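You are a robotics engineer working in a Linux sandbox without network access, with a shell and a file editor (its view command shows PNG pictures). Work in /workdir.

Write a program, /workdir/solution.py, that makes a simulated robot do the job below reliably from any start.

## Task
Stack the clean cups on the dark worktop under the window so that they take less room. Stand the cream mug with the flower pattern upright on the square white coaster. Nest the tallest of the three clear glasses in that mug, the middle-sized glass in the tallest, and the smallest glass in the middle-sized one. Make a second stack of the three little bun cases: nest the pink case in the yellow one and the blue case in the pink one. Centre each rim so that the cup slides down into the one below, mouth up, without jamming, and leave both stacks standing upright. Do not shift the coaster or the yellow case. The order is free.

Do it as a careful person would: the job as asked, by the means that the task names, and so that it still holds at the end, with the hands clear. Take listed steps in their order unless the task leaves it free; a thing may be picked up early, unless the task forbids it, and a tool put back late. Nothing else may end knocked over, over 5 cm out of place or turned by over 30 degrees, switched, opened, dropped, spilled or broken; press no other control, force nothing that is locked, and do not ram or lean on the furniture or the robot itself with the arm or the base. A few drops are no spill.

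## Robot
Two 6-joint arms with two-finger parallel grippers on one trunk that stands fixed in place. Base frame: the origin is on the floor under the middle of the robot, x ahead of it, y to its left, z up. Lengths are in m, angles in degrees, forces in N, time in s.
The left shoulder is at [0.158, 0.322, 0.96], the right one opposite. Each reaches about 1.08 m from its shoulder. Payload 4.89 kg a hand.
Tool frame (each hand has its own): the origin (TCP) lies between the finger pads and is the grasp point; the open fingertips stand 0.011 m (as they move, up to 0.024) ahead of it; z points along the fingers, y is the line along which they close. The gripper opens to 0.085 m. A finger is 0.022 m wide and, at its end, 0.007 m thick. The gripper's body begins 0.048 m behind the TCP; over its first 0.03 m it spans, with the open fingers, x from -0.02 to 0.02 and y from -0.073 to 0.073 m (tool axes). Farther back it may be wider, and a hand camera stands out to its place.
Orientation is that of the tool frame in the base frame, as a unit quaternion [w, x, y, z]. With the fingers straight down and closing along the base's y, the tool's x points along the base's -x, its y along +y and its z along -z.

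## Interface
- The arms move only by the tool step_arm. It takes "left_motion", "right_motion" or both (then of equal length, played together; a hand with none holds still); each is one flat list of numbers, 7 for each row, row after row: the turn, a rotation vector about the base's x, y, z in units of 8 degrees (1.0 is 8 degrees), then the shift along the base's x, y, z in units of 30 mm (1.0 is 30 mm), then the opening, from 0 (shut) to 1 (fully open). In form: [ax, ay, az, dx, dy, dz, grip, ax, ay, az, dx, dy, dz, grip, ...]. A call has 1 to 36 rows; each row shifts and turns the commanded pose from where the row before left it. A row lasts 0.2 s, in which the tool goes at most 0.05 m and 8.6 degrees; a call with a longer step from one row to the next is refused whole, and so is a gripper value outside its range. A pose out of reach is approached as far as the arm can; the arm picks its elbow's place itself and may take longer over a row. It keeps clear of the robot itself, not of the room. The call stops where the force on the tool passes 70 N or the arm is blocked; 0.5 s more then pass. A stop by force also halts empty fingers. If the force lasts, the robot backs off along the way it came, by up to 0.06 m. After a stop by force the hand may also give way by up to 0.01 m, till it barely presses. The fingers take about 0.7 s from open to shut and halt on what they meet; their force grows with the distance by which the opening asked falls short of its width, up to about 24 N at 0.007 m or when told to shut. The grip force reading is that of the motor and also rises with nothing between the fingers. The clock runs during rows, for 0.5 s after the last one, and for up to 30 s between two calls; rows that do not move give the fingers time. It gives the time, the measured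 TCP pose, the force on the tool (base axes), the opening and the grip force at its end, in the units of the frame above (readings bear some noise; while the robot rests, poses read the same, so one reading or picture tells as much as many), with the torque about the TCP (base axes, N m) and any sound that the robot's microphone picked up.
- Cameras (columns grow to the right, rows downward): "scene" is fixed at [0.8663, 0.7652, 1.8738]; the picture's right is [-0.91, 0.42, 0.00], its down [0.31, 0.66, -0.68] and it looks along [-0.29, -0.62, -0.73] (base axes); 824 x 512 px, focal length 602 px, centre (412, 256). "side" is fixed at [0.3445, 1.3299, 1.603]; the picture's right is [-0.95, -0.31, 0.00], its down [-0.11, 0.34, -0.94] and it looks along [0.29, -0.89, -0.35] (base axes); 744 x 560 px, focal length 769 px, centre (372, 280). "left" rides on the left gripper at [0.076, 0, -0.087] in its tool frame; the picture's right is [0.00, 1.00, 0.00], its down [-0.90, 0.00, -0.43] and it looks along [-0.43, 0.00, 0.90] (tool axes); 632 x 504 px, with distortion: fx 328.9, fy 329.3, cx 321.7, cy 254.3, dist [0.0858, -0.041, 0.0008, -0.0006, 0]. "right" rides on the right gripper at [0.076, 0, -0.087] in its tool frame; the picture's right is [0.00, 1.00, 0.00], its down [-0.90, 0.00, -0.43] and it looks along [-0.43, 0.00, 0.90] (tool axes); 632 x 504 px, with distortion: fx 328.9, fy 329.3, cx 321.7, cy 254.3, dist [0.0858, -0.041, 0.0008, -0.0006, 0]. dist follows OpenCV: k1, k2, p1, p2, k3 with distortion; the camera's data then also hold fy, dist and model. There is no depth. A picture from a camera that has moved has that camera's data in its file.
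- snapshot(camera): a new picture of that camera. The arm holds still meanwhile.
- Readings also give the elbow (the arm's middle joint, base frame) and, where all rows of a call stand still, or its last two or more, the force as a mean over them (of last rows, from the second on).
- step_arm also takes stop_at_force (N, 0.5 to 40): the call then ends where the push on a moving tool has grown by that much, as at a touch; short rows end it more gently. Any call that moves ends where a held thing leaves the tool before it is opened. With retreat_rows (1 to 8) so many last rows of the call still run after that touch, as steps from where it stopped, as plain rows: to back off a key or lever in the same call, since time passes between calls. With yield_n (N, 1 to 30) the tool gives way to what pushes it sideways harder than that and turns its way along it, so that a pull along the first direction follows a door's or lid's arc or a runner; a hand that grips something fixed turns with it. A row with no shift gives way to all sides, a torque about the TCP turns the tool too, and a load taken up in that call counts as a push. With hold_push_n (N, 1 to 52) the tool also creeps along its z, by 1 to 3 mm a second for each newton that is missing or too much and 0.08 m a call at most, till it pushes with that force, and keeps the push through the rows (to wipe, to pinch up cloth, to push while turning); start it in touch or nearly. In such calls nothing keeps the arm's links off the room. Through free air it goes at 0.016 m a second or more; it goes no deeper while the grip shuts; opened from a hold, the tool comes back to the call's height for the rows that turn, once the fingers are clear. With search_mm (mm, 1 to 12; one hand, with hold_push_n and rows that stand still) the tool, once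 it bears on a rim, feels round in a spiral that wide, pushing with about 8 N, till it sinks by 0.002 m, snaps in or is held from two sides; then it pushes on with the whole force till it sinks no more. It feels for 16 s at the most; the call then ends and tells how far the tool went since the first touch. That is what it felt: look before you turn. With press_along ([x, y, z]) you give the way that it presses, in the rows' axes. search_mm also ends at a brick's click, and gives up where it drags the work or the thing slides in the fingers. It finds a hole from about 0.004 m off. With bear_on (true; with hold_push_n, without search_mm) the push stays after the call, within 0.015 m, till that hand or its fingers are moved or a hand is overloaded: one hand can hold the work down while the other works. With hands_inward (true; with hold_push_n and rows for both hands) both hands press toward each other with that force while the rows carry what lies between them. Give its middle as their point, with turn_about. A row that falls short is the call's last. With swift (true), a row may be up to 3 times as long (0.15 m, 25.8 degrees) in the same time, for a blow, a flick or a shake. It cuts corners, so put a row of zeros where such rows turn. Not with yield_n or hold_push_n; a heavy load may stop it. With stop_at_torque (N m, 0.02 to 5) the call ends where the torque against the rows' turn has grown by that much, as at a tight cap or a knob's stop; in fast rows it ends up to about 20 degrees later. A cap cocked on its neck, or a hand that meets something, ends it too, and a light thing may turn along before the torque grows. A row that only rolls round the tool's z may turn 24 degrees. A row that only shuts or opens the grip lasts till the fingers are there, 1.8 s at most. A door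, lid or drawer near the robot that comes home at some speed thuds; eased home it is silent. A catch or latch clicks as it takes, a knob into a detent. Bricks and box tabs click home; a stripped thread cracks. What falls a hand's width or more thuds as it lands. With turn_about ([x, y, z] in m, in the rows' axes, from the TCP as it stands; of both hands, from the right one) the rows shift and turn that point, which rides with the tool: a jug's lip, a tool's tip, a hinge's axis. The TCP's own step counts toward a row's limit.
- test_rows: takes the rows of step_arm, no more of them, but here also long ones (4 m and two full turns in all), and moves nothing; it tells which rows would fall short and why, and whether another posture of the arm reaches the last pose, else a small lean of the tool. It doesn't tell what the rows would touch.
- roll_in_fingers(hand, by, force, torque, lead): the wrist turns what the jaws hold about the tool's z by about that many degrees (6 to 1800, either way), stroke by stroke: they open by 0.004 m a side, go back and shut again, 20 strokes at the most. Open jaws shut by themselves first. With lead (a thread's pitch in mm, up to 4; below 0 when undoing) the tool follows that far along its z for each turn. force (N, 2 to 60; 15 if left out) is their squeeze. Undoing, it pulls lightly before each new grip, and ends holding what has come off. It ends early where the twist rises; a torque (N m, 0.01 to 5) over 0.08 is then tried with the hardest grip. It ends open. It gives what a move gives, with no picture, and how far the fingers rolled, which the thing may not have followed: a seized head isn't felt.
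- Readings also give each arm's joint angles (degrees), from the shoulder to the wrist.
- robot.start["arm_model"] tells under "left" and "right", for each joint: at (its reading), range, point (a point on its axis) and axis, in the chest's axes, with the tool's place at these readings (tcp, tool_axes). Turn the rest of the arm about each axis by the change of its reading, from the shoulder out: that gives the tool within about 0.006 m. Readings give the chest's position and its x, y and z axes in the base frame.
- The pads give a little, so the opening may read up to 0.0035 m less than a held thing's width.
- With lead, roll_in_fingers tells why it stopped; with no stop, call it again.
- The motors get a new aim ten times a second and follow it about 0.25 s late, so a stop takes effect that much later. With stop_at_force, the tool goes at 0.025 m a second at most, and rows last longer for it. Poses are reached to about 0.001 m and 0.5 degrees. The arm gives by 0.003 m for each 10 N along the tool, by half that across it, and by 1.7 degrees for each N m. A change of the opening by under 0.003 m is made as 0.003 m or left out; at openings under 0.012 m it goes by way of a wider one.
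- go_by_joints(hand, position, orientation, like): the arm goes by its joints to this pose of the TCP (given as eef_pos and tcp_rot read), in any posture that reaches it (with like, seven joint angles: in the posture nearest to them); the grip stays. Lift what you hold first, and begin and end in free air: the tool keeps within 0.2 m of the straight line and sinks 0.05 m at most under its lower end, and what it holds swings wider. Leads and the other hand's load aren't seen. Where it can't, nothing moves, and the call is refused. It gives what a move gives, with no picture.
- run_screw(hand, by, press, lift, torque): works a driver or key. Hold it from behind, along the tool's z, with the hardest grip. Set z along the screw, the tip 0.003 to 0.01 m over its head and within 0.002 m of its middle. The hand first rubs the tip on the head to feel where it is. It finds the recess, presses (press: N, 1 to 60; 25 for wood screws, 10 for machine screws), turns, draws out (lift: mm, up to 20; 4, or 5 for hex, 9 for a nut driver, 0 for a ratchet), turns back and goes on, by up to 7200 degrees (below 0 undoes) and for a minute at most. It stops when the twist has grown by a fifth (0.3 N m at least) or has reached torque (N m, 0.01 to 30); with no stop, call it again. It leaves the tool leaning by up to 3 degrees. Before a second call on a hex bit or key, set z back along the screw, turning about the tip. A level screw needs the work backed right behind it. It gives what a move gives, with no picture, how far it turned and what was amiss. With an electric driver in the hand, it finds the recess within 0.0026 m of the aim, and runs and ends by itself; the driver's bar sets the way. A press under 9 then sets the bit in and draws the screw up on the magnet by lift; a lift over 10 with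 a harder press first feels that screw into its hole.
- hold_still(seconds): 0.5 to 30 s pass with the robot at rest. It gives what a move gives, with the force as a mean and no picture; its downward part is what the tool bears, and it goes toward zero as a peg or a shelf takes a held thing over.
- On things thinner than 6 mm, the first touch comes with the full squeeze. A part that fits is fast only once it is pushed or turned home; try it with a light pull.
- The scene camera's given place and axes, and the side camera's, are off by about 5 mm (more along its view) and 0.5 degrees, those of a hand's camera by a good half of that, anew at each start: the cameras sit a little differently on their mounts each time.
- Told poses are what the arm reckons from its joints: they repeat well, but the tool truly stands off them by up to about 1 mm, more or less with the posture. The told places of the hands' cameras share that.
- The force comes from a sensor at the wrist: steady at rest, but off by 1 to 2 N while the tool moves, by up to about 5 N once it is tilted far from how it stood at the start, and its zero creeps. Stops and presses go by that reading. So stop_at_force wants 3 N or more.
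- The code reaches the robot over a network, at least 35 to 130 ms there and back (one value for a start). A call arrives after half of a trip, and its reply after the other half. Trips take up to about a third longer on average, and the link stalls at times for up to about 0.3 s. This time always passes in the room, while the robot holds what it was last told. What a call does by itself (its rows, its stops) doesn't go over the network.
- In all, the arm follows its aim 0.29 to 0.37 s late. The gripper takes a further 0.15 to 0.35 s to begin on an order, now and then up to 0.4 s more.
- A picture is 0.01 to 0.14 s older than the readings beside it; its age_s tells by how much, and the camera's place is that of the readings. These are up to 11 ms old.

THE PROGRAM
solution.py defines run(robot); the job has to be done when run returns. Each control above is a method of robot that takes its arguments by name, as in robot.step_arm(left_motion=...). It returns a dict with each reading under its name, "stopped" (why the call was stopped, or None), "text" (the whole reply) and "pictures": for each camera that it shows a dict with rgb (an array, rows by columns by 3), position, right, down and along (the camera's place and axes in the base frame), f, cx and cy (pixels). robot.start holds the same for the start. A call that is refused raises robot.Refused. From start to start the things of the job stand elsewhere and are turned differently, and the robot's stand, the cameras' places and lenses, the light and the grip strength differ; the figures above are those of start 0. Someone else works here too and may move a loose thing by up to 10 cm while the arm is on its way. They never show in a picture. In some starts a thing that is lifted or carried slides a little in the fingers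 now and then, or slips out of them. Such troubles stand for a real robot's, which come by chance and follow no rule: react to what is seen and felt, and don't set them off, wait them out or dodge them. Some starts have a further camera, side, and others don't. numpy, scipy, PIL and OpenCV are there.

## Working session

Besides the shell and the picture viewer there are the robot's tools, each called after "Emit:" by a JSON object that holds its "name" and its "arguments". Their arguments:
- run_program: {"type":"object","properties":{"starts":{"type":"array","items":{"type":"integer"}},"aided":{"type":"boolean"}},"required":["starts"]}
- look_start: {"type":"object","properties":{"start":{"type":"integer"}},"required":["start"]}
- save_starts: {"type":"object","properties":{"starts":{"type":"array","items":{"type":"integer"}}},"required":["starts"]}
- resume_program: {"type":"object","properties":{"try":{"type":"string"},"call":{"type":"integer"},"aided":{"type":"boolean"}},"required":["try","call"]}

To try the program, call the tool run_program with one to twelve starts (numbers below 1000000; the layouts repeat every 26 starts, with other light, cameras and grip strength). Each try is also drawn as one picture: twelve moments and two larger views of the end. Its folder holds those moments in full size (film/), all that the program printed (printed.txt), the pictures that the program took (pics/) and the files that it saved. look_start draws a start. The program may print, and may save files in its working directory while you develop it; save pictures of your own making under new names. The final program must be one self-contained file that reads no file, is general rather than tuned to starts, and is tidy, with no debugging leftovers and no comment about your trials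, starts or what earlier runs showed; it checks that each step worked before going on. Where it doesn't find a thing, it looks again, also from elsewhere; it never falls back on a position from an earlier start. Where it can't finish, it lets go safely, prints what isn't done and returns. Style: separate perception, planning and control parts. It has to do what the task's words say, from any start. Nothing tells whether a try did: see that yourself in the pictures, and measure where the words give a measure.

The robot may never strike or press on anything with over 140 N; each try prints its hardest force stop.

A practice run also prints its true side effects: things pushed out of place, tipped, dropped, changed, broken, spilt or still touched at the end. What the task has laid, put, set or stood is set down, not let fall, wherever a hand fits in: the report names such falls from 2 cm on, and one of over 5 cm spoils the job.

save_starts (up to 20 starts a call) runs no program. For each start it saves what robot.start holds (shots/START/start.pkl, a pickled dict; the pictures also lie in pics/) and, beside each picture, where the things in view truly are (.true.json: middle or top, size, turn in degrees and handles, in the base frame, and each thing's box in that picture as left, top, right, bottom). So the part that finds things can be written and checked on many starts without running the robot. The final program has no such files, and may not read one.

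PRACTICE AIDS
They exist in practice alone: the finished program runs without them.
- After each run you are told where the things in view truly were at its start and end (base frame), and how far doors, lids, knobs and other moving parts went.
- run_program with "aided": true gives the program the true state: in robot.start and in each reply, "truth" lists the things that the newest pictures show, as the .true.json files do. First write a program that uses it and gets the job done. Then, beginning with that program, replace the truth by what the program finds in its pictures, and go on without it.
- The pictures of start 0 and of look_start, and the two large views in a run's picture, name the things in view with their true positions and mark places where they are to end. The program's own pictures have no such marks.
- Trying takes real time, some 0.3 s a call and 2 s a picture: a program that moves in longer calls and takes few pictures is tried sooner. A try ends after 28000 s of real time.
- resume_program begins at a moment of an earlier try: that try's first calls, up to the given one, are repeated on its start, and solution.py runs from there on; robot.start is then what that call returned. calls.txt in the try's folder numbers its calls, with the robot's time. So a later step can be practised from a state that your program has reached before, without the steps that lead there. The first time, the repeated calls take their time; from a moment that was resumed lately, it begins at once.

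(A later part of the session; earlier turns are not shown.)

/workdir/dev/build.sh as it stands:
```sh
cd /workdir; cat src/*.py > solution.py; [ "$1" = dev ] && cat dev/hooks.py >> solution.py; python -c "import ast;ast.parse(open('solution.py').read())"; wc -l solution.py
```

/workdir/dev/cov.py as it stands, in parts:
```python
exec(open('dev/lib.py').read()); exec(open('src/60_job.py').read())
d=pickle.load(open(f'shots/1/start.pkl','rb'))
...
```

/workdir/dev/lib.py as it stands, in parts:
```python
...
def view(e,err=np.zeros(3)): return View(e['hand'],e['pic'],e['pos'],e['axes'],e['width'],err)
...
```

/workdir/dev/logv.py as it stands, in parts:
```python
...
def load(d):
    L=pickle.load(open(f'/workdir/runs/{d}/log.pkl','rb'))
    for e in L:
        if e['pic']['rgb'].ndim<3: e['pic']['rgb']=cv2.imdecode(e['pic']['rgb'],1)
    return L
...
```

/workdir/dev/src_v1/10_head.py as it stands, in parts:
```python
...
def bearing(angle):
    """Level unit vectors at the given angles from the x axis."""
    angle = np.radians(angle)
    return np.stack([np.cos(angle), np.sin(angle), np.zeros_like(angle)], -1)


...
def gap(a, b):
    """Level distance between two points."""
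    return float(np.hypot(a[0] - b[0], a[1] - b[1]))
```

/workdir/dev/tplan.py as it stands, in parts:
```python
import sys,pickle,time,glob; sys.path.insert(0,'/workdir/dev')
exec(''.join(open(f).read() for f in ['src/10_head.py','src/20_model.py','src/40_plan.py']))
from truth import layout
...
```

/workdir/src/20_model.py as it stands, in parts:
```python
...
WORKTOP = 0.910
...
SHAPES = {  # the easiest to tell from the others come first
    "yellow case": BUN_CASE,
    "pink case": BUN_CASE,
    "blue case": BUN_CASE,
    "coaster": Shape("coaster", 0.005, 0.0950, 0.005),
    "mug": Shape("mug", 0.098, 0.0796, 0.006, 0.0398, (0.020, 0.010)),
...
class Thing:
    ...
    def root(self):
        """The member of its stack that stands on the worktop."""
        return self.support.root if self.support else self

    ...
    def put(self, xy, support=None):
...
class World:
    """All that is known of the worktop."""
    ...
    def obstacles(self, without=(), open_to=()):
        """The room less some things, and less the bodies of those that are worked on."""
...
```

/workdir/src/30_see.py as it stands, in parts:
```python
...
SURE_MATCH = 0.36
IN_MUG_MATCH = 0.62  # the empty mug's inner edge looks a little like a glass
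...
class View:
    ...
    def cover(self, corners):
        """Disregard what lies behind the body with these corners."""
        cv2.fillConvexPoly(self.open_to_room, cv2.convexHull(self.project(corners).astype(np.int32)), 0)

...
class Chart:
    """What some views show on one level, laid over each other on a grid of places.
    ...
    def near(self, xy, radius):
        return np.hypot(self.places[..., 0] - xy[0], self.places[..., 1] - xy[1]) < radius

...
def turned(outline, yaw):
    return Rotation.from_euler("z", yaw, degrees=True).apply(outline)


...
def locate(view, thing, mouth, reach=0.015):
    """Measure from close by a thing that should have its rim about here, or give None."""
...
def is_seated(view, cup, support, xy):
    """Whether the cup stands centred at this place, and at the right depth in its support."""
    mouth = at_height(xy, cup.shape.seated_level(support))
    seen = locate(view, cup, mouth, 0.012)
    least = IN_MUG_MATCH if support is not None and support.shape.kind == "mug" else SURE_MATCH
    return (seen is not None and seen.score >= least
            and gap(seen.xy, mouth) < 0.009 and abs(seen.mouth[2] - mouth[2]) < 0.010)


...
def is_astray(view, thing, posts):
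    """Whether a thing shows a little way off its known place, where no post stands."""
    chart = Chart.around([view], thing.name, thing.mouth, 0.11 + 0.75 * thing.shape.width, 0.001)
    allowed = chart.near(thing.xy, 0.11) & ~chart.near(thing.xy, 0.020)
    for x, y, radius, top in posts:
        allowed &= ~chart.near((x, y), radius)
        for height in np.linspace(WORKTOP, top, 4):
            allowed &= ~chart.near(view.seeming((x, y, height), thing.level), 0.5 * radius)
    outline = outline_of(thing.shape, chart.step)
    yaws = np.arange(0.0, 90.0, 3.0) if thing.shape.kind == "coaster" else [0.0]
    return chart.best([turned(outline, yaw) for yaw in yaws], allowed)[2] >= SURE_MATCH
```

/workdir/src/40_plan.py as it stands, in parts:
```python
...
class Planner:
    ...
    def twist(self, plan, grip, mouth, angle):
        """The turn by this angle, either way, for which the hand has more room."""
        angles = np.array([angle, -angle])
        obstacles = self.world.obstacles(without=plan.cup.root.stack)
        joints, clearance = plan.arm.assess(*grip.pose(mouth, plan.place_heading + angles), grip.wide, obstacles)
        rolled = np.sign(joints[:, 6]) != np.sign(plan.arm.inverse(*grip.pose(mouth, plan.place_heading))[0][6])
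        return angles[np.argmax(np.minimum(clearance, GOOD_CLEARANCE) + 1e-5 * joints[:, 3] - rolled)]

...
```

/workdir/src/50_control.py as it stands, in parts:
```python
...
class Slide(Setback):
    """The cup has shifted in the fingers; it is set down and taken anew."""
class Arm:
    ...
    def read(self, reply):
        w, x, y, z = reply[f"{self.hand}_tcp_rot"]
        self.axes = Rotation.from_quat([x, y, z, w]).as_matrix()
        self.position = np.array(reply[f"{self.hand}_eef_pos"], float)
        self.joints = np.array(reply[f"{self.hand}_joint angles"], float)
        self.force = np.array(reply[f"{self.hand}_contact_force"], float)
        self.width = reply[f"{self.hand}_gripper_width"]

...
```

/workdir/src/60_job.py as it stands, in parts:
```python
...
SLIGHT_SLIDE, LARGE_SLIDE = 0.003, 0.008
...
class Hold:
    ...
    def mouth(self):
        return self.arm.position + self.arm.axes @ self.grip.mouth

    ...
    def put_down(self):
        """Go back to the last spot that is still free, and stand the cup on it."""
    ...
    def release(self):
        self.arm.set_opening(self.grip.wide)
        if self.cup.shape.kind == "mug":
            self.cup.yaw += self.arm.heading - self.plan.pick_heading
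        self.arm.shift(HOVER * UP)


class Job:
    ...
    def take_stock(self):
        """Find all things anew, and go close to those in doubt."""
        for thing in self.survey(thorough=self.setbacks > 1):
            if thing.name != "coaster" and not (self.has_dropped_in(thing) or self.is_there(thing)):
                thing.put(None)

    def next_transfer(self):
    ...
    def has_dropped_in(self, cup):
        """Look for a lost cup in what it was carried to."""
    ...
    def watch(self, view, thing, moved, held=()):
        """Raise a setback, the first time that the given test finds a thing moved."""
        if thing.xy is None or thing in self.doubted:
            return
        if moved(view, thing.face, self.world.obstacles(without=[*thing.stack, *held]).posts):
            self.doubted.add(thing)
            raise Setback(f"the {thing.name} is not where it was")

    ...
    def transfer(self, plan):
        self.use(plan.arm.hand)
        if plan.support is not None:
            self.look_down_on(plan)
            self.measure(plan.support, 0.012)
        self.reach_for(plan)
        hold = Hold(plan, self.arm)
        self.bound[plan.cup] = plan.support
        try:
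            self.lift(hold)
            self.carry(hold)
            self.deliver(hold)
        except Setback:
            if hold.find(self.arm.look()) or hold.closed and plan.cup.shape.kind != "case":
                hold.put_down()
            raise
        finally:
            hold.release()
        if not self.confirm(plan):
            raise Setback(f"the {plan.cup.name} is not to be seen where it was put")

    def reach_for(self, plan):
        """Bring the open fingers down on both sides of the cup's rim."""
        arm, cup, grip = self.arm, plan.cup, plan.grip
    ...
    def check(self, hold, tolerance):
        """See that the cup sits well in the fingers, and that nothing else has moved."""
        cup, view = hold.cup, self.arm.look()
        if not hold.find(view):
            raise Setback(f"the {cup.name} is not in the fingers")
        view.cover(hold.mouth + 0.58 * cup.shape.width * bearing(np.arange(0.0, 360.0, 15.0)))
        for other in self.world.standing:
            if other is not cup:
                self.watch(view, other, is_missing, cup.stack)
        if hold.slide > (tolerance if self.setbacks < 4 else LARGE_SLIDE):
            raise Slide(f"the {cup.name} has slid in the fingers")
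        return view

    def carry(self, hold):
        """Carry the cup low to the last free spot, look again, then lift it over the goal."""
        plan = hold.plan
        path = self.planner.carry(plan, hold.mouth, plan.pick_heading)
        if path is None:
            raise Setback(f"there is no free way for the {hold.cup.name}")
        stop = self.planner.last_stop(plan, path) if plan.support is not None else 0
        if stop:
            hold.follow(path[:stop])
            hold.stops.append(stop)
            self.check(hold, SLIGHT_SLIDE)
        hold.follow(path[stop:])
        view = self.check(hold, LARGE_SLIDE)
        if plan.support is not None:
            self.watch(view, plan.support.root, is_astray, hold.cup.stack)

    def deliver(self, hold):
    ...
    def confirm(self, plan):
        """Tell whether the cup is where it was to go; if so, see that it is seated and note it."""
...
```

```bash
cd /workdir && python - <<'EOF'
p='src/60_job.py'; s=open(p).read()
def rep(a,b):
    global s
    assert s.count(a)==1,a
    s=s.replace(a,b)
rep('''        """Find all things anew, and go close to those in doubt."""
''','''        """Find all things anew, and go close to those in doubt."""
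        for cup in self.bound:
            if cup.xy is None:
                self.has_dropped_in(cup)
''')
rep('''                hold.put_down()
            raise
        finally:
            hold.release()
        if not self.confirm(plan):
''','''                hold.put_down()
            else:
                plan.cup.put(None)
            raise
        finally:
            hold.release()
        plan.cup.put(None)
        if not self.confirm(plan):
''')
rep('''                self.watch(view, other, is_missing, cup.stack)
        if hold.slide > (tolerance if self.setbacks < 4 else LARGE_SLIDE):
            raise Slide(f"the {cup.name} has slid in the fingers")
        return view
''','''                self.watch(view, other, is_missing, cup.stack)
        if hold.plan.support is not None:
            self.watch(view, hold.plan.support.root, is_astray, cup.stack)
        if hold.slide > (tolerance if self.setbacks < 4 else LARGE_SLIDE):
            raise Slide(f"the {cup.name} has slid in the fingers")
''')
rep('''        view = self.check(hold, LARGE_SLIDE)
        if plan.support is not None:
            self.watch(view, plan.support.root, is_astray, hold.cup.stack)
''','''        self.check(hold, LARGE_SLIDE)
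''')
open(p,'w').write(s)
p='src/40_plan.py'; s=open(p).read()
rep("without=plan.cup.root.stack)","without=[plan.cup, plan.support])")
open(p,'w').write(s)
p='src/30_see.py'; s=open(p).read()
rep('''    seen = locate(view, cup, mouth, 0.012)
    least = IN_MUG_MATCH if support is not None and support.shape.kind == "mug" else SURE_MATCH
    return (seen is not None and seen.score >= least
            and gap(seen.xy, mouth) < 0.009 and abs(seen.mouth[2] - mouth[2]) < 0.010)
''','''    seen = locate(view, cup, mouth)
    least = IN_MUG_MATCH if support is not None and support.shape.kind == "mug" else SURE_MATCH
    slack = 0.009 if cup.shape.kind == "mug" else 0.014
    return (seen is not None and seen.score >= least
            and gap(seen.xy, mouth) < slack and abs(seen.mouth[2] - mouth[2]) < 0.010)
''')
open(p,'w').write(s)
EOF
cat > dev/t10.py <<'EOF'
# false alarms of is_astray on the support at every check
exec(open('dev/lib.py').read())
import glob,os
cv2.setNumThreads(1)
SUP={'small glass':'middle glass','middle glass':'tall glass','tall glass':'mug','pink case':'yellow case','blue case':'pink case','mug':'coaster'}
SC=[]
_b=Chart.best
def best(s,o,a):
    r=_b(s,o,a); SC.append(r[2]); return r
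Chart.best=best
def job(d):
    L=load(d); out=[]
    for i,e in enumerate(L):
        tag,_,name=e['tag'].partition(':')
        if tag not in('lift','carry') or L[i-1]['tag'].startswith('reach_for') or not e['found']: continue
        W=World(); W.bowl=e['bowl']
        for n,(xy,l,y) in e['belief'].items(): W[n].xy=xy; W[n].yaw=y
        for c,sp in SUP.items():
            if abs(e['belief'][c][1]-SHAPES[c].height-WORKTOP)>.002: W[c].support=W[sp]; W[sp].load=W[c]
        v=view(e,e['err']); cup=W[name]; v.cover(e['found'][-1][3]['mouth']+.58*cup.shape.width*bearing(np.arange(0.,360,15)))
        th=W[SUP[name]].root; t=time.time()
        r=is_astray(v,th.face,W.obstacles(without=[*th.stack,*cup.stack]).posts)
        out.append((d,i,name,round(SC[-1],2),time.time()-t))
    return out
from multiprocessing import Pool
R=sum(Pool(2).map(job,[os.path.basename(os.path.dirname(d)) for a in sys.argv[1:] for d in sorted(glob.glob(a+'/log.pkl'))]),[])
for n in SUP:
    r=sorted([x for x in R if x[2]==n],key=lambda x:-x[3]); print(n,len(r),'t %.2f'%max(x[4] for x in r),[(x[0],x[1],x[3]) for x in r[:5]])
EOF
python dev/t10.py 'runs/00[89]*' 'runs/010*'
```

```text
small glass 98 t 0.32 [('008_start6', 13, 0.24), ('008_start17', 13, 0.22), ('009_start14', 26, 0.21), ('009_start20', 18, 0.21), ('010_start36', 11, 0.21)]
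middle glass 86 t 0.33 [('009_start25', 22, 0.18), ('010_start31', 32, 0.18), ('008_start5', 26, 0.17), ('010_start36', 20, 0.17), ('008_start23', 21, 0.16)]
tall glass 104 t 0.27 [('010_start27', 30, 0.42), ('010_start33', 41, 0.27), ('008_start8', 29, 0.24), ('008_start13', 29, 0.21), ('009_start14', 42, 0.21)]
pink case 95 t 0.23 [('010_start36', 37, 0.09), ('010_start34', 37, 0.06), ('009_start32', 38, 0.04), ('008_start8', 37, 0.03), ('008_start12', 44, 0.01)]
blue case 99 t 0.22 [('009_start35', 48, 0.05), ('008_start22', 46, 0.04), ('009_start20', 53, 0.03), ('008_start19', 52, 0.01), ('010_start34', 46, 0.01)]
mug 92 t 0.78 [('008_start12', 62, 0.41), ('009_start14', 76, 0.41), ('009_start38', 56, 0.41), ('010_start39', 56, 0.41), ('008_start13', 56, 0.4)]
```

```bash
cd /workdir && python - <<'EOF'
p='src/30_see.py'; s=open(p).read()
def rep(a,b):
    global s
    assert s.count(a)==1,a
    s=s.replace(a,b)
rep("    allowed = chart.near(thing.xy, 0.11) & ~chart.near(thing.xy, 0.020)\n","    allowed = chart.near(thing.xy, 0.11)\n")
rep('''    return chart.best([turned(outline, yaw) for yaw in yaws], allowed)[2] >= SURE_MATCH''','''    _, xy, score = chart.best([turned(outline, yaw) for yaw in yaws], allowed | chart.near(thing.xy, 0.010))
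    return score >= SURE_MATCH and gap(xy, thing.xy) > 0.020''')
open(p,'w').write(s)
p='dev/t10.py'; s=open(p).read()
rep("r=_b(s,o,a); SC.append(r[2]); return r","r=_b(s,o,a); SC.append(r); return r")
rep("round(SC[-1],2)","round(SC[-1][2],2)*(gap(SC[-1][1],th.xy)>.02)")
open(p,'w').write(s)
EOF
python dev/t10.py 'runs/00[89]*' 'runs/010*'; sh dev/build.sh dev
```

```text
small glass 98 t 0.21 [('008_start6', 13, 0.24), ('008_start17', 13, 0.22), ('009_start14', 26, 0.21), ('008_start22', 11, 0.19), ('009_start32', 13, 0.18)]
middle glass 86 t 0.21 [('009_start25', 22, 0.18), ('008_start23', 21, 0.16), ('009_start14', 34, 0.16), ('009_start38', 21, 0.16), ('010_start36', 21, 0.16)]
tall glass 104 t 0.18 [('010_start27', 30, 0.42), ('008_start12', 36, 0.16), ('008_start6', 28, 0.16), ('009_start25', 29, 0.16), ('009_start32', 28, 0.16)]
pink case 95 t 0.24 [('008_start17', 52, 0.01), ('008_start18', 70, 0.01), ('008_start18', 71, 0.01), ('008_start4', 39, 0.01), ('008_start4', 40, 0.01)]
blue case 99 t 0.24 [('008_start12', 52, 0.0), ('008_start12', 53, 0.0), ('008_start12', 54, 0.0), ('008_start13', 47, 0.0), ('008_start13', 48, 0.0)]
mug 92 t 0.75 [('009_start29', 63, 0.18), ('008_start17', 69, 0.17), ('009_start35', 57, 0.15), ('008_start12', 61, 0.14), ('009_start38', 55, 0.14)]
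1536 solution.py
```

Emit:
{"name": "run_program", "arguments": {"starts": [40,43,44,45,46,47,48,49,50,51,52,53], "aided": true}}

```text
start 40: the program ran to its end; ended at 292 s after 165 calls; force stops 0; side effects: none; picture: runs/016_start40/film.png
truly, at the start (base frame, m): flowered mug middle [0.843, 0.296, 0.959], turned -107.0 degrees; coaster middle [0.736, 0.017, 0.912], turned -162.0 degrees; tumbler middle [0.773, 0.151, 0.96], turned 81.0 degrees; sill mug top [0.848, 0.314, 0.916], turned -107.0 degrees; juice glass middle [0.667, -0.088, 0.95], turned -76.0 degrees; tumbler top [0.773, 0.151, 0.919], turned 81.0 degrees; sherry glass middle [0.791, -0.198, 0.945], turned -8.0 degrees; juice glass top [0.667, -0.088, 0.919], turned -76.0 degrees; bun case middle [0.857, -0.29, 0.926], turned 23.0 degrees; bun case top [0.721, -0.333, 0.914], turned 164.0 degrees; bun case middle [0.886, -0.173, 0.926], turned 166.0 degrees; bun case top [0.857, -0.29, 0.914], turned 23.0 degrees
truly, at the end (base frame, m): flowered mug middle [0.739, -0.001, 0.964], turned -78.0 degrees; coaster middle [0.736, 0.017, 0.912], turned -162.0 degrees; tumbler middle [0.736, 0.018, 0.971], turned 122.0 degrees; sill mug top [0.735, 0.017, 0.921], turned -78.0 degrees; juice glass middle [0.736, 0.017, 0.97], turned -21.0 degrees; tumbler top [0.736, 0.018, 0.93], turned 122.0 degrees; sherry glass middle [0.736, 0.017, 0.975], turned 56.0 degrees; juice glass top [0.736, 0.017, 0.939], turned -21.0 degrees; bun case middle [0.721, -0.334, 0.938], turned 20.0 degrees; bun case top [0.721, -0.334, 0.914], turned 164.0 degrees; bun case middle [0.721, -0.334, 0.95], turned 156.0 degrees; bun case top [0.721, -0.334, 0.926], turned 20.0 degrees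; bun case middle [0.721, -0.334, 0.926], turned 164.0 degrees; washing machine start button middle [0.609, -0.368, 0.762], slid to -0.0 (shut 0.0, open 0.002)
truly, parts that move: washing machine soap drawer slides from 0 (shut) to 200 (open) mm: 0 at the start, 0 to 0 on the way, 0 at the end; washing machine power button slides from 0 (shut) to 2 (open) mm: -0 at the start, -0 to -0 on the way, -0 at the end; washing machine start button slides from 0 (shut) to 2 (open) mm: -0 at the start, -0 to -0 on the way, -0 at the end; washing machine program dial turns from 0 (shut) to 315 (open) degrees: -0 at the start, -0 to -0 on the way, -0 at the end

start 43: the program ran to its end; ended at 462 s after 255 calls; force stops 0; side effects: none; picture: runs/016_start43/film.png
truly, at the start (base frame, m): flowered mug middle [0.979, 0.142, 0.959], turned 119.0 degrees; coaster middle [0.901, 0.001, 0.912], turned 11.0 degrees; tumbler middle [0.813, 0.214, 0.96], turned -170.0 degrees; sill mug top [0.988, 0.126, 0.916], turned 119.0 degrees; juice glass middle [0.713, -0.075, 0.95], turned -139.0 degrees; tumbler top [0.813, 0.214, 0.919], turned -170.0 degrees; sherry glass middle [0.81, -0.207, 0.945], turned -151.0 degrees; juice glass top [0.713, -0.075, 0.919], turned -139.0 degrees; bun case middle [0.92, -0.253, 0.926], turned 89.0 degrees; bun case top [0.833, -0.361, 0.914], turned -45.0 degrees; bun case middle [0.937, -0.125, 0.926], turned -4.0 degrees; bun case top [0.92, -0.253, 0.914], turned 89.0 degrees
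truly, at the end (base frame, m): flowered mug middle [0.893, 0.019, 0.964], turned 114.0 degrees; coaster middle [0.901, 0.001, 0.912], turned 11.0 degrees; tumbler middle [0.902, 0.003, 0.971], turned -179.0 degrees; sill mug top [0.901, 0.002, 0.921], turned 114.0 degrees; juice glass middle [0.904, 0.002, 0.97], turned -130.0 degrees; tumbler top [0.902, 0.003, 0.93], turned -179.0 degrees; sherry glass middle [0.904, 0.002, 0.975], turned -156.0 degrees; juice glass top [0.904, 0.002, 0.939], turned -130.0 degrees; bun case middle [0.831, -0.362, 0.938], turned 81.0 degrees; bun case top [0.831, -0.362, 0.914], turned -43.0 degrees; bun case middle [0.831, -0.362, 0.95], turned -16.0 degrees; bun case top [0.831, -0.362, 0.926], turned 81.0 degrees; bun case middle [0.831, -0.362, 0.926], turned -43.0 degrees
truly, parts that move: washing machine soap drawer slides from 0 (shut) to 200 (open) mm: 0 at the start, 0 to 0 on the way, 0 at the end; washing machine program dial turns from 0 (shut) to 315 (open) degrees: -0 at the start, -0 to -0 on the way, -0 at the end; washing machine start button slides from 0 (shut) to 2 (open) mm: -0 at the start, -0 to -0 on the way, -0 at the end; washing machine power button slides from 0 (shut) to 2 (open) mm: -0 at the start, -0 to -0 on the way, -0 at the end; toaster cancel button slides from 0 (shut) to 2 (open) mm: -0 at the start, -0 to -0 on the way, -0 at the end
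  jam 0.0487
  jam 0.0499
  [62/20] carry:middle glass Trying again: stopped in row 7 (left hand): the held thing left the tool.
  weak 6 ['middle glass 0.26']
  [112/41] lift:middle glass Trying again: stopped in row 4 (left hand): the held thing left the tool.
  weak 6 ['middle glass 0.30']

start 44: the program ran to its end; ended at 287 s after 181 calls; force stops 0; side effects: none; picture: runs/016_start44/film.png
truly, at the start (base frame, m): flowered mug middle [1.041, 0.108, 0.959], turned 7.0 degrees; coaster middle [0.893, -0.012, 0.912], turned -68.0 degrees; tumbler middle [0.734, 0.064, 0.96], turned -43.0 degrees; sill mug top [1.022, 0.106, 0.916], turned 7.0 degrees; juice glass middle [0.741, -0.045, 0.95], turned 100.0 degrees; tumbler top [0.734, 0.064, 0.919], turned -43.0 degrees; sherry glass middle [0.865, -0.215, 0.945], turned -82.0 degrees; juice glass top [0.741, -0.045, 0.919], turned 100.0 degrees; bun case middle [0.921, -0.343, 0.926], turned -161.0 degrees; bun case top [0.787, -0.364, 0.914], turned 5.0 degrees; bun case middle [0.92, -0.14, 0.926], turned 180.0 degrees; bun case top [0.921, -0.343, 0.914], turned -161.0 degrees
truly, at the end (base frame, m): flowered mug middle [0.911, -0.011, 0.964], turned 1.0 degrees; coaster middle [0.893, -0.013, 0.912], turned -68.0 degrees; tumbler middle [0.892, -0.012, 0.971], turned -41.0 degrees; sill mug top [0.893, -0.011, 0.921], turned 1.0 degrees; juice glass middle [0.893, -0.014, 0.97], turned 108.0 degrees; tumbler top [0.892, -0.012, 0.93], turned -41.0 degrees; sherry glass middle [0.893, -0.014, 0.975], turned -46.0 degrees; juice glass top [0.893, -0.014, 0.939], turned 108.0 degrees; bun case middle [0.786, -0.364, 0.938], turned -164.0 degrees; bun case top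 [0.786, -0.364, 0.914], turned 7.0 degrees; bun case middle [0.786, -0.364, 0.95], turned 160.0 degrees; bun case top [0.786, -0.364, 0.926], turned -164.0 degrees; microwave start button middle [0.774, -0.482, 1.341], slid to -0.0 (shut 0.0, open 0.002); microwave stop button middle [0.818, -0.482, 1.341], slid to -0.0 (shut 0.0, open 0.002); bun case middle [0.786, -0.364, 0.926], turned 7.0 degrees; microwave time dial middle [0.796, -0.473, 1.437], turned to 0.0 degrees (shut 0.0, open 330.0)
truly, parts that move: washing machine soap drawer slides from 0 (shut) to 200 (open) mm: 0 at the start, 0 to 0 on the way, 0 at the end; washing machine program dial turns from 0 (shut) to 315 (open) degrees: -0 at the start, -0 to -0 on the way, -0 at the end; microwave start button slides from 0 (shut) to 2 (open) mm: -0 at the start, -0 to -0 on the way, -0 at the end; microwave stop button slides from 0 (shut) to 2 (open) mm: -0 at the start, -0 to -0 on the way, -0 at the end; microwave time dial turns from 0 (shut) to 330 (open) degrees: 0 at the start, 0 to 0 on the way, 0 at the end
  jam 0.0488
  [120/47] carry:blue case Trying again: the blue case is not in the fingers.

start 45: the program ran to its end; ended at 226 s after 143 calls; force stops 0; side effects: none; picture: runs/016_start45/film.png
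truly, at the start (base frame, m): flowered mug middle [0.966, 0.156, 0.959], turned -3.0 degrees; coaster middle [0.87, 0.01, 0.912], turned 180.0 degrees; tumbler middle [0.751, 0.187, 0.96], turned -97.0 degrees; sill mug top [0.947, 0.157, 0.916], turned -3.0 degrees; juice glass middle [0.861, 0.127, 0.95], turned -98.0 degrees; tumbler top [0.751, 0.187, 0.919], turned -97.0 degrees; sherry glass middle [0.738, 0.021, 0.945], turned 24.0 degrees; juice glass top [0.861, 0.127, 0.919], turned -98.0 degrees; bun case middle [0.817, -0.228, 0.926], turned -166.0 degrees; bun case top [0.78, -0.354, 0.914], turned -61.0 degrees; bun case middle [0.788, -0.095, 0.926], turned 111.0 degrees; bun case top [0.817, -0.228, 0.914], turned -166.0 degrees
truly, at the end (base frame, m): flowered mug middle [0.888, 0.005, 0.964], turned -14.0 degrees; coaster middle [0.87, 0.01, 0.912], turned 180.0 degrees; tumbler middle [0.869, 0.009, 0.971], turned -109.0 degrees; juice glass middle [0.868, 0.009, 0.97], turned -104.0 degrees; sherry glass middle [0.868, 0.009, 0.975], turned 24.0 degrees; juice glass top [0.868, 0.009, 0.939], turned -104.0 degrees; bun case middle [0.778, -0.354, 0.939], turned -176.0 degrees; bun case top [0.778, -0.354, 0.914], turned -59.0 degrees; bun case middle [0.778, -0.354, 0.952], turned 86.0 degrees; bun case top [0.778, -0.354, 0.928], turned -176.0 degrees; microwave start button middle [0.724, -0.482, 1.341], slid to -0.0 (shut 0.0, open 0.002); microwave stop button middle [0.768, -0.482, 1.341], slid to -0.0 (shut 0.0, open 0.002); microwave time dial middle [0.746, -0.473, 1.437], turned to 0.0 degrees (shut 0.0, open 330.0); bun case middle [0.778, -0.354, 0.926], turned -59.0 degrees; washing machine start button middle [0.609, -0.318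, 0.762], slid to -0.0 (shut 0.0, open 0.002)
truly, parts that move: washing machine soap drawer slides from 0 (shut) to 200 (open) mm: 0 at the start, 0 to 0 on the way, 0 at the end; microwave start button slides from 0 (shut) to 2 (open) mm: -0 at the start, -0 to -0 on the way, -0 at the end; microwave stop button slides from 0 (shut) to 2 (open) mm: -0 at the start, -0 to -0 on the way, -0 at the end; microwave time dial turns from 0 (shut) to 330 (open) degrees: 0 at the start, 0 to 0 on the way, 0 at the end; washing machine program dial turns from 0 (shut) to 315 (open) degrees: -0 at the start, -0 to -0 on the way, -0 at the end; washing machine start button slides from 0 (shut) to 2 (open) mm: -0 at the start, -0 to -0 on the way, -0 at the end; washing machine power button slides from 0 (shut) to 2 (open) mm: -0 at the start, -0 to -0 on the way, -0 at the end

start 46: the program ran to its end; ended at 481 s after 241 calls; force stops 0; side effects: none; picture: runs/016_start46/film.png
truly, at the start (base frame, m): flowered mug middle [0.886, 0.188, 0.959], turned -138.0 degrees; coaster middle [1.052, 0.108, 0.912], turned -87.0 degrees; tumbler middle [0.858, -0.022, 0.96], turned -2.0 degrees; sill mug top [0.9, 0.2, 0.916], turned -138.0 degrees; juice glass middle [0.958, -0.032, 0.95], turned -15.0 degrees; tumbler top [0.858, -0.022, 0.919], turned -2.0 degrees; sherry glass middle [0.884, -0.208, 0.945], turned -134.0 degrees; juice glass top [0.958, -0.032, 0.919], turned -15.0 degrees; bun case middle [1.007, -0.406, 0.926], turned 53.0 degrees; bun case top [0.83, -0.322, 0.914], turned 58.0 degrees; bun case middle [0.795, -0.191, 0.926], turned -104.0 degrees; bun case top [1.007, -0.406, 0.914], turned 53.0 degrees; microwave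 start button middle [0.824, -0.532, 1.341], slid to -0.0 (shut 0.0, open 0.002)
truly, at the end (base frame, m): flowered mug middle [1.035, 0.097, 0.964], turned -146.0 degrees; coaster middle [1.052, 0.108, 0.912], turned -87.0 degrees; tumbler middle [1.051, 0.108, 0.971], turned 2.0 degrees; sill mug top [1.05, 0.108, 0.921], turned -146.0 degrees; juice glass middle [1.053, 0.109, 0.97], turned -11.0 degrees; tumbler top [1.051, 0.108, 0.93], turned 2.0 degrees; sherry glass middle [1.053, 0.109, 0.975], turned -114.0 degrees; juice glass top [1.053, 0.109, 0.939], turned -11.0 degrees; bun case middle [0.829, -0.323, 0.938], turned 9.0 degrees; bun case top [0.829, -0.323, 0.914], turned 56.0 degrees; bun case middle [0.83, -0.324, 0.951], turned -114.0 degrees; bun case top [0.829, -0.323, 0.927], turned 9.0 degrees; microwave start button middle [0.824, -0.532, 1.341], slid to -0.0 (shut 0.0, open 0.002); bun case middle [0.829, -0.323, 0.926], turned 56.0 degrees; microwave stop button middle [0.868, -0.532, 1.341], slid to -0.0 (shut 0.0, open 0.002); microwave time dial middle [0.846, -0.523, 1.437], turned to 0.0 degrees (shut 0.0, open 330.0)
truly, parts that move: microwave start button slides from 0 (shut) to 2 (open) mm: -0 at the start, -0 to -0 on the way, -0 at the end; washing machine soap drawer slides from 0 (shut) to 200 (open) mm: 0 at the start, 0 to 0 on the way, 0 at the end; washing machine program dial turns from 0 (shut) to 315 (open) degrees: -0 at the start, -0 to -0 on the way, -0 at the end; microwave stop button slides from 0 (shut) to 2 (open) mm: -0 at the start, -0 to -0 on the way, -0 at the end; microwave time dial turns from 0 (shut) to 330 (open) degrees: 0 at the start, 0 to 0 on the way, 0 at the end; toaster lever slides from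 0 (shut) to 74 (open) mm: -0 at the start, -0 to -0 on the way, -0 at the end; washing machine start button slides from 0 (shut) to 2 (open) mm: -0 at the start, -0 to -0 on the way, -0 at the end; washing machine power button slides from 0 (shut) to 2 (open) mm: -0 at the start, -0 to -0 on the way, -0 at the end
  jam 0.0488
  [99/38] carry:pink case Trying again: the pink case is not in the fingers.
  [142/55] reach_for:pink case Trying again: the pink case is not where it was.

start 47: the program ran to its end; ended at 303 s after 168 calls; force stops 0; side effects: none; picture: runs/016_start47/film.png
truly, at the start (base frame, m): flowered mug middle [0.798, 0.137, 0.959], turned -158.0 degrees; coaster middle [1.044, 0.059, 0.912], turned -88.0 degrees; tumbler middle [0.809, 0.318, 0.96], turned -104.0 degrees; sill mug top [0.815, 0.144, 0.916], turned -158.0 degrees; juice glass middle [0.801, -0.073, 0.95], turned 32.0 degrees; tumbler top [0.809, 0.318, 0.919], turned -104.0 degrees; sherry glass middle [0.799, 0.004, 0.945], turned 93.0 degrees; juice glass top [0.801, -0.073, 0.919], turned 32.0 degrees; bun case middle [0.964, -0.326, 0.926], turned 91.0 degrees; bun case top [0.809, -0.38, 0.914], turned 25.0 degrees; bun case middle [0.892, -0.181, 0.926], turned -111.0 degrees; bun case top [0.964, -0.326, 0.914], turned 91.0 degrees; microwave start button middle [0.774, -0.482, 1.341], slid to -0.0 (shut 0.0, open 0.002)
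truly, at the end (base frame, m): flowered mug middle [1.025, 0.054, 0.964], turned -163.0 degrees; coaster middle [1.044, 0.059, 0.912], turned -88.0 degrees; tumbler middle [1.044, 0.06, 0.971], turned -121.0 degrees; sill mug top [1.042, 0.059, 0.921], turned -163.0 degrees; juice glass middle [1.042, 0.059, 0.97], turned 41.0 degrees; tumbler top [1.044, 0.06, 0.93], turned -121.0 degrees; sherry glass middle [1.042, 0.059, 0.975], turned 93.0 degrees; juice glass top [1.042, 0.059, 0.939], turned 41.0 degrees; bun case middle [0.807, -0.38, 0.939], turned 86.0 degrees; bun case top [0.807, -0.38, 0.914], turned 26.0 degrees; bun case middle [0.807, -0.381, 0.953], turned -120.0 degrees; bun case top [0.807, -0.38, 0.927], turned 86.0 degrees; microwave start button middle [0.774, -0.482, 1.341], slid to -0.0 (shut 0.0, open 0.002); microwave stop button middle [0.818, -0.482, 1.341], slid to -0.0 (shut 0.0, open 0.002); microwave time dial middle [0.796, -0.473, 1.437], turned to 0.0 degrees (shut 0.0, open 330.0); bun case middle [0.807, -0.38, 0.926], turned 26.0 degrees
truly, parts that move: microwave start button slides from 0 (shut) to 2 (open) mm: -0 at the start, -0 to -0 on the way, -0 at the end; washing machine soap drawer slides from 0 (shut) to 200 (open) mm: 0 at the start, 0 to 0 on the way, 0 at the end; washing machine program dial turns from 0 (shut) to 315 (open) degrees: -0 at the start, -0 to -0 on the way, -0 at the end; microwave stop button slides from 0 (shut) to 2 (open) mm: -0 at the start, -0 to -0 on the way, -0 at the end; microwave time dial turns from 0 (shut) to 330 (open) degrees: 0 at the start, 0 to 0 on the way, 0 at the end
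  jam 0.0497

start 48: the program ran to its end; ended at 364 s after 212 calls; force stops 0; side effects: none; picture: runs/016_start48/film.png
truly, at the start (base frame, m): flowered mug middle [1.048, 0.241, 0.959], turned 9.0 degrees; coaster middle [0.824, 0.14, 0.912], turned -76.0 degrees; tumbler middle [0.765, 0.257, 0.96], turned -5.0 degrees; sill mug top [1.03, 0.238, 0.916], turned 9.0 degrees; juice glass middle [0.821, 0.002, 0.95], turned 160.0 degrees; tumbler top [0.765, 0.257, 0.919], turned -5.0 degrees; sherry glass middle [0.721, -0.205, 0.945], turned 62.0 degrees; juice glass top [0.821, 0.002, 0.919], turned 160.0 degrees; bun case middle [0.938, -0.298, 0.926], turned -87.0 degrees; bun case top [0.822, -0.367, 0.914], turned -145.0 degrees; bun case middle [0.736, -0.113, 0.926], turned 113.0 degrees; bun case top [0.938, -0.298, 0.914], turned -87.0 degrees
truly, at the end (base frame, m): flowered mug middle [0.842, 0.14, 0.964], turned -4.0 degrees; coaster middle [0.824, 0.14, 0.912], turned -76.0 degrees; tumbler middle [0.823, 0.143, 0.971], turned -17.0 degrees; sill mug top [0.824, 0.142, 0.921], turned -4.0 degrees; juice glass middle [0.825, 0.144, 0.97], turned 164.0 degrees; tumbler top [0.823, 0.143, 0.93], turned -17.0 degrees; sherry glass middle [0.825, 0.144, 0.975], turned 86.0 degrees; juice glass top [0.825, 0.144, 0.939], turned 164.0 degrees; bun case middle [0.821, -0.367, 0.938], turned -91.0 degrees; bun case top [0.821, -0.367, 0.914], turned -143.0 degrees; bun case middle [0.821, -0.367, 0.951], turned 93.0 degrees; bun case top [0.82, -0.367, 0.926], turned -91.0 degrees; microwave start button middle [0.774, -0.482, 1.341], slid to -0.0 (shut 0.0, open 0.002); microwave stop button middle [0.818, -0.482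, 1.341], slid to -0.0 (shut 0.0, open 0.002); microwave time dial middle [0.796, -0.473, 1.437], turned to 0.0 degrees (shut 0.0, open 330.0); bun case middle [0.821, -0.367, 0.926], turned -143.0 degrees
truly, parts that move: washing machine soap drawer slides from 0 (shut) to 200 (open) mm: 0 at the start, 0 to 0 on the way, 0 at the end; washing machine program dial turns from 0 (shut) to 315 (open) degrees: -0 at the start, -0 to -0 on the way, -0 at the end; microwave start button slides from 0 (shut) to 2 (open) mm: -0 at the start, -0 to -0 on the way, -0 at the end; microwave stop button slides from 0 (shut) to 2 (open) mm: -0 at the start, -0 to -0 on the way, -0 at the end; microwave time dial turns from 0 (shut) to 330 (open) degrees: 0 at the start, 0 to 0 on the way, 0 at the end; washing machine power button slides from 0 (shut) to 2 (open) mm: -0 at the start, -0 to -0 on the way, -0 at the end; washing machine start button slides from 0 (shut) to 2 (open) mm: -0 at the start, -0 to -0 on the way, -0 at the end
  [26/11] carry:small glass Trying again: stopped in row 6 (right hand): the held thing left the tool.
  [93/37] transfer:tall glass Trying again: the mug is not where it was.

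start 49: the program ran to its end; ended at 441 s after 244 calls; force stops 0; side effects: none; picture: runs/016_start49/film.png
truly, at the start (base frame, m): flowered mug middle [0.934, 0.284, 0.959], turned -163.0 degrees; coaster middle [0.801, 0.094, 0.912], turned 173.0 degrees; tumbler middle [0.936, 0.107, 0.96], turned -91.0 degrees; juice glass middle [0.748, -0.021, 0.95], turned -103.0 degrees; tumbler top [0.936, 0.107, 0.919], turned -91.0 degrees; sherry glass middle [0.753, -0.165, 0.945], turned -32.0 degrees; juice glass top [0.748, -0.021, 0.919], turned -103.0 degrees; bun case middle [0.928, -0.374, 0.926], turned 38.0 degrees; bun case top [0.699, -0.384, 0.914], turned 90.0 degrees; bun case middle [0.844, -0.215, 0.926], turned 21.0 degrees; bun case top [0.928, -0.374, 0.914], turned 38.0 degrees; microwave start button middle [0.724, -0.482, 1.341], slid to -0.0 (shut 0.0, open 0.002)
truly, at the end (base frame, m): flowered mug middle [0.782, 0.095, 0.964], turned 178.0 degrees; coaster middle [0.801, 0.094, 0.912], turned 173.0 degrees; tumbler middle [0.802, 0.093, 0.971], turned -100.0 degrees; sill mug top [0.801, 0.094, 0.921], turned 178.0 degrees; juice glass middle [0.8, 0.091, 0.97], turned -99.0 degrees; tumbler top [0.802, 0.093, 0.93], turned -100.0 degrees; sherry glass middle [0.8, 0.091, 0.975], turned -22.0 degrees; juice glass top [0.8, 0.091, 0.939], turned -99.0 degrees; bun case middle [0.698, -0.386, 0.938], turned 30.0 degrees; bun case top [0.698, -0.386, 0.914], turned 87.0 degrees; bun case middle [0.698, -0.386, 0.951], turned 17.0 degrees; bun case top [0.698, -0.386, 0.927], turned 30.0 degrees; microwave start button middle [0.724, -0.482, 1.341], slid to -0.0 (shut 0.0, open 0.002); microwave stop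 button middle [0.768, -0.482, 1.341], slid to -0.0 (shut 0.0, open 0.002); bun case middle [0.698, -0.386, 0.926], turned 87.0 degrees; washing machine start button middle [0.609, -0.318, 0.762], slid to -0.0 (shut 0.0, open 0.002)
truly, parts that move: microwave start button slides from 0 (shut) to 2 (open) mm: -0 at the start, -0 to -0 on the way, -0 at the end; washing machine soap drawer slides from 0 (shut) to 200 (open) mm: 0 at the start, 0 to 0 on the way, 0 at the end; microwave stop button slides from 0 (shut) to 2 (open) mm: -0 at the start, -0 to -0 on the way, -0 at the end; washing machine start button slides from 0 (shut) to 2 (open) mm: -0 at the start, -0 to -0 on the way, -0 at the end; washing machine program dial turns from 0 (shut) to 315 (open) degrees: -0 at the start, -0 to -0 on the way, -0 at the end
  [113/46] lift:blue case Trying again: the blue case is not in the fingers.
  weak 6 ['mug 0.29']
  [183/75] carry:mug Trying again: stopped in row 6 (left hand): the held thing left the tool.

start 50: the program ran to its end; ended at 249 s after 156 calls; force stops 0; side effects: none; picture: runs/016_start50/film.png
truly, at the start (base frame, m): flowered mug middle [0.94, 0.234, 0.959], turned 23.0 degrees; coaster middle [0.85, 0.016, 0.912], turned 106.0 degrees; tumbler middle [0.674, 0.272, 0.96], turned 128.0 degrees; sill mug top [0.923, 0.227, 0.916], turned 23.0 degrees; juice glass middle [0.668, -0.094, 0.95], turned -169.0 degrees; tumbler top [0.674, 0.272, 0.919], turned 128.0 degrees; sherry glass middle [0.789, -0.215, 0.945], turned -105.0 degrees; juice glass top [0.668, -0.094, 0.919], turned -169.0 degrees; bun case middle [0.84, -0.389, 0.926], turned 52.0 degrees; bun case top [0.675, -0.365, 0.914], turned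 -53.0 degrees; bun case middle [0.879, -0.12, 0.926], turned 55.0 degrees; bun case top [0.84, -0.389, 0.914], turned 52.0 degrees; microwave start button middle [0.724, -0.482, 1.341], slid to -0.0 (shut 0.0, open 0.002); microwave time dial middle [0.746, -0.473, 1.437], turned to 0.0 degrees (shut 0.0, open 330.0); microwave stop button middle [0.768, -0.482, 1.341], slid to -0.0 (shut 0.0, open 0.002)
truly, at the end (base frame, m): flowered mug middle [0.869, 0.016, 0.964], turned -2.0 degrees; coaster middle [0.85, 0.016, 0.912], turned 106.0 degrees; tumbler middle [0.85, 0.017, 0.971], turned 98.0 degrees; sill mug top [0.851, 0.017, 0.921], turned -2.0 degrees; juice glass middle [0.851, 0.015, 0.97], turned -170.0 degrees; tumbler top [0.85, 0.017, 0.93], turned 98.0 degrees; sherry glass middle [0.851, 0.015, 0.975], turned -93.0 degrees; juice glass top [0.851, 0.015, 0.939], turned -170.0 degrees; bun case middle [0.673, -0.366, 0.939], turned 50.0 degrees; bun case top [0.673, -0.366, 0.914], turned -54.0 degrees; bun case middle [0.673, -0.366, 0.952], turned 34.0 degrees; bun case top [0.673, -0.366, 0.927], turned 50.0 degrees; microwave start button middle [0.724, -0.482, 1.341], slid to -0.0 (shut 0.0, open 0.002); bun case middle [0.673, -0.366, 0.926], turned -54.0 degrees; microwave stop button middle [0.768, -0.482, 1.341], slid to -0.0 (shut 0.0, open 0.002); microwave time dial middle [0.746, -0.473, 1.437], turned to 0.0 degrees (shut 0.0, open 330.0)
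truly, parts that move: microwave start button slides from 0 (shut) to 2 (open) mm: -0 at the start, -0 to -0 on the way, -0 at the end; microwave time dial turns from 0 (shut) to 330 (open) degrees: 0 at the start, 0 to 0 on the way, 0 at the end; microwave stop button slides from 0 (shut) to 2 (open) mm: -0 at the start, -0 to -0 on the way, -0 at the end; washing machine soap drawer slides from 0 (shut) to 200 (open) mm: 0 at the start, 0 to 0 on the way, 0 at the end; washing machine program dial turns from 0 (shut) to 315 (open) degrees: -0 at the start, -0 to -0 on the way, -0 at the end; toaster lever slides from 0 (shut) to 74 (open) mm: -0 at the start, -0 to -0 on the way, -0 at the end; toaster cancel button slides from 0 (shut) to 2 (open) mm: -0 at the start, -0 to -0 on the way, -0 at the end
  jam 0.0489

start 51: the program ran to its end; ended at 289 s after 168 calls; force stops 0; side effects: none; picture: runs/016_start51/film.png
truly, at the start (base frame, m): flowered mug middle [0.997, 0.28, 0.959], turned 136.0 degrees; coaster middle [0.883, -0.028, 0.912], turned -13.0 degrees; tumbler middle [0.772, 0.303, 0.96], turned 5.0 degrees; sill mug top [1.01, 0.267, 0.916], turned 136.0 degrees; juice glass middle [0.77, 0.169, 0.95], turned -112.0 degrees; tumbler top [0.772, 0.303, 0.919], turned 5.0 degrees; sherry glass middle [0.763, -0.2, 0.945], turned 79.0 degrees; juice glass top [0.77, 0.169, 0.919], turned -112.0 degrees; bun case middle [0.919, -0.34, 0.926], turned -16.0 degrees; bun case top [0.815, -0.385, 0.914], turned 9.0 degrees; bun case middle [0.907, -0.203, 0.926], turned -55.0 degrees; bun case top [0.919, -0.34, 0.914], turned -16.0 degrees
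truly, at the end (base frame, m): flowered mug middle [0.873, -0.011, 0.964], turned 118.0 degrees; coaster middle [0.883, -0.028, 0.912], turned -13.0 degrees; tumbler middle [0.883, -0.027, 0.971], turned -18.0 degrees; sill mug top [0.882, -0.027, 0.921], turned 118.0 degrees; juice glass middle [0.88, -0.028, 0.97], turned -121.0 degrees; tumbler top [0.883, -0.027, 0.93], turned -18.0 degrees; sherry glass middle [0.88, -0.028, 0.975], turned 85.0 degrees; juice glass top [0.88, -0.028, 0.939], turned -121.0 degrees; bun case middle [0.814, -0.385, 0.939], turned -16.0 degrees; bun case top [0.814, -0.385, 0.914], turned 11.0 degrees; bun case middle [0.814, -0.385, 0.952], turned -64.0 degrees; bun case top [0.814, -0.385, 0.928], turned -16.0 degrees; microwave start button middle [0.774, -0.482, 1.341], slid to -0.0 (shut 0.0, open 0.002); microwave stop button middle [0.818, -0.482, 1.341], slid to -0.0 (shut 0.0, open 0.002); microwave time dial middle [0.796, -0.473, 1.437], turned to 0.0 degrees (shut 0.0, open 330.0); bun case middle [0.814, -0.385, 0.926], turned 11.0 degrees
truly, parts that move: washing machine soap drawer slides from 0 (shut) to 200 (open) mm: 0 at the start, 0 to 0 on the way, 0 at the end; washing machine program dial turns from 0 (shut) to 315 (open) degrees: -0 at the start, -0 to -0 on the way, -0 at the end; microwave start button slides from 0 (shut) to 2 (open) mm: -0 at the start, -0 to -0 on the way, -0 at the end; microwave stop button slides from 0 (shut) to 2 (open) mm: -0 at the start, -0 to -0 on the way, -0 at the end; microwave time dial turns from 0 (shut) to 330 (open) degrees: 0 at the start, 0 to 0 on the way, 0 at the end
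  jam 0.0492

start 52: the program ran to its end; ended at 233 s after 149 calls; force stops 0; side effects: none; picture: runs/016_start52/film.png
truly, at the start (base frame, m): flowered mug middle [0.825, 0.261, 0.959], turned 147.0 degrees; coaster middle [0.889, 0.029, 0.912], turned 11.0 degrees; tumbler middle [0.768, 0.068, 0.96], turned -144.0 degrees; sill mug top [0.841, 0.251, 0.916], turned 147.0 degrees; juice glass middle [0.809, -0.103, 0.95], turned -117.0 degrees; tumbler top [0.768, 0.068, 0.919], turned -144.0 degrees; sherry glass middle [0.793, -0.225, 0.945], turned 53.0 degrees; juice glass top [0.809, -0.103, 0.919], turned -117.0 degrees; bun case middle [0.926, -0.324, 0.926], turned -143.0 degrees; bun case top [0.79, -0.37, 0.914], turned 60.0 degrees; bun case middle [0.916, -0.164, 0.926], turned -142.0 degrees; bun case top [0.926, -0.324, 0.914], turned -143.0 degrees; microwave start button middle [0.774, -0.482, 1.341], slid to -0.0 (shut 0.0, open 0.002); microwave stop button middle [0.818, -0.482, 1.341], slid to -0.0 (shut 0.0, open 0.002); microwave time dial middle [0.796, -0.473, 1.437], turned to 0.0 degrees (shut 0.0, open 330.0); bun case middle [0.79, -0.37, 0.926], turned 60.0 degrees
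truly, at the end (base frame, m): flowered mug middle [0.876, 0.044, 0.964], turned 130.0 degrees; coaster middle [0.889, 0.029, 0.912], turned 11.0 degrees; tumbler middle [0.89, 0.03, 0.971], turned -146.0 degrees; sill mug top [0.888, 0.03, 0.921], turned 130.0 degrees; juice glass middle [0.891, 0.029, 0.97], turned -111.0 degrees; tumbler top [0.89, 0.03, 0.93], turned -146.0 degrees; sherry glass middle [0.891, 0.029, 0.975], turned 69.0 degrees; juice glass top [0.891, 0.029, 0.939], turned -111.0 degrees; bun case middle [0.789, -0.37, 0.939], turned -149.0 degrees; bun case top [0.789, -0.37, 0.914], turned 62.0 degrees; bun case middle [0.789, -0.37, 0.951], turned -157.0 degrees; bun case top [0.789, -0.37, 0.927], turned -149.0 degrees; microwave start button middle [0.774, -0.482, 1.341], slid to -0.0 (shut 0.0, open 0.002); microwave stop button middle [0.818, -0.482, 1.341], slid to -0.0 (shut 0.0, open 0.002); bun case middle [0.789, -0.37, 0.926], turned 62.0 degrees; microwave time dial middle [0.796, -0.473, 1.437], turned to 0.0 degrees (shut 0.0, open 330.0)
truly, parts that move: microwave start button slides from 0 (shut) to 2 (open) mm: -0 at the start, -0 to -0 on the way, -0 at the end; microwave stop button slides from 0 (shut) to 2 (open) mm: -0 at the start, -0 to -0 on the way, -0 at the end; microwave time dial turns from 0 (shut) to 330 (open) degrees: 0 at the start, 0 to 0 on the way, 0 at the end; washing machine soap drawer slides from 0 (shut) to 200 (open) mm: 0 at the start, 0 to 0 on the way, 0 at the end; washing machine program dial turns from 0 (shut) to 315 (open) degrees: -0 at the start, -0 to -0 on the way, -0 at the end
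  slide carry:mug [-0.  0. -5.]

start 53: the program ran to its end; ended at 345 s after 185 calls; force stops 0; side effects: none; picture: runs/016_start53/film.png
truly, at the start (base frame, m): flowered mug middle [0.864, 0.244, 0.959], turned 139.0 degrees; coaster middle [0.951, 0.075, 0.912], turned -85.0 degrees; tumbler middle [0.79, 0.07, 0.96], turned -62.0 degrees; sill mug top [0.878, 0.232, 0.916], turned 139.0 degrees; juice glass middle [0.904, -0.046, 0.95], turned 84.0 degrees; tumbler top [0.79, 0.07, 0.919], turned -62.0 degrees; sherry glass middle [0.806, -0.221, 0.945], turned -162.0 degrees; juice glass top [0.904, -0.046, 0.919], turned 84.0 degrees; bun case middle [0.925, -0.313, 0.926], turned -39.0 degrees; bun case top [0.692, -0.282, 0.914], turned 138.0 degrees; bun case middle [0.755, -0.128, 0.926], turned -73.0 degrees; bun case top [0.925, -0.313, 0.914], turned -39.0 degrees
truly, at the end (base frame, m): flowered mug middle [0.938, 0.09, 0.964], turned 131.0 degrees; coaster middle [0.951, 0.075, 0.912], turned -85.0 degrees; tumbler middle [0.951, 0.075, 0.971], turned -59.0 degrees; juice glass middle [0.95, 0.074, 0.97], turned 96.0 degrees; sherry glass middle [0.95, 0.074, 0.975], turned -136.0 degrees; juice glass top [0.95, 0.074, 0.939], turned 96.0 degrees; bun case middle [0.691, -0.282, 0.938], turned -38.0 degrees; bun case top [0.691, -0.282, 0.914], turned 139.0 degrees; bun case middle [0.691, -0.282, 0.951], turned -89.0 degrees; bun case top [0.69, -0.282, 0.927], turned -38.0 degrees; microwave start button middle [0.724, -0.482, 1.341], slid to -0.0 (shut 0.0, open 0.002); microwave stop button middle [0.768, -0.482, 1.341], slid to -0.0 (shut 0.0, open 0.002); bun case middle [0.691, -0.282, 0.926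], turned 139.0 degrees; microwave time dial middle [0.746, -0.473, 1.437], turned to 0.0 degrees (shut 0.0, open 330.0); washing machine start button middle [0.609, -0.318, 0.762], slid to -0.0 (shut 0.0, open 0.002)
truly, parts that move: washing machine soap drawer slides from 0 (shut) to 200 (open) mm: 0 at the start, 0 to 0 on the way, 0 at the end; microwave start button slides from 0 (shut) to 2 (open) mm: -0 at the start, -0 to -0 on the way, -0 at the end; microwave stop button slides from 0 (shut) to 2 (open) mm: -0 at the start, -0 to -0 on the way, -0 at the end; microwave time dial turns from 0 (shut) to 330 (open) degrees: 0 at the start, 0 to 0 on the way, 0 at the end; washing machine program dial turns from 0 (shut) to 315 (open) degrees: -0 at the start, -0 to -0 on the way, -0 at the end; toaster lever slides from 0 (shut) to 74 (open) mm: -0 at the start, -0 to -0 on the way, -0 at the end; washing machine start button slides from 0 (shut) to 2 (open) mm: -0 at the start, -0 to -0 on the way, -0 at the end
  [42/15] transfer:middle glass Trying again: the middle glass is not where it was.
```

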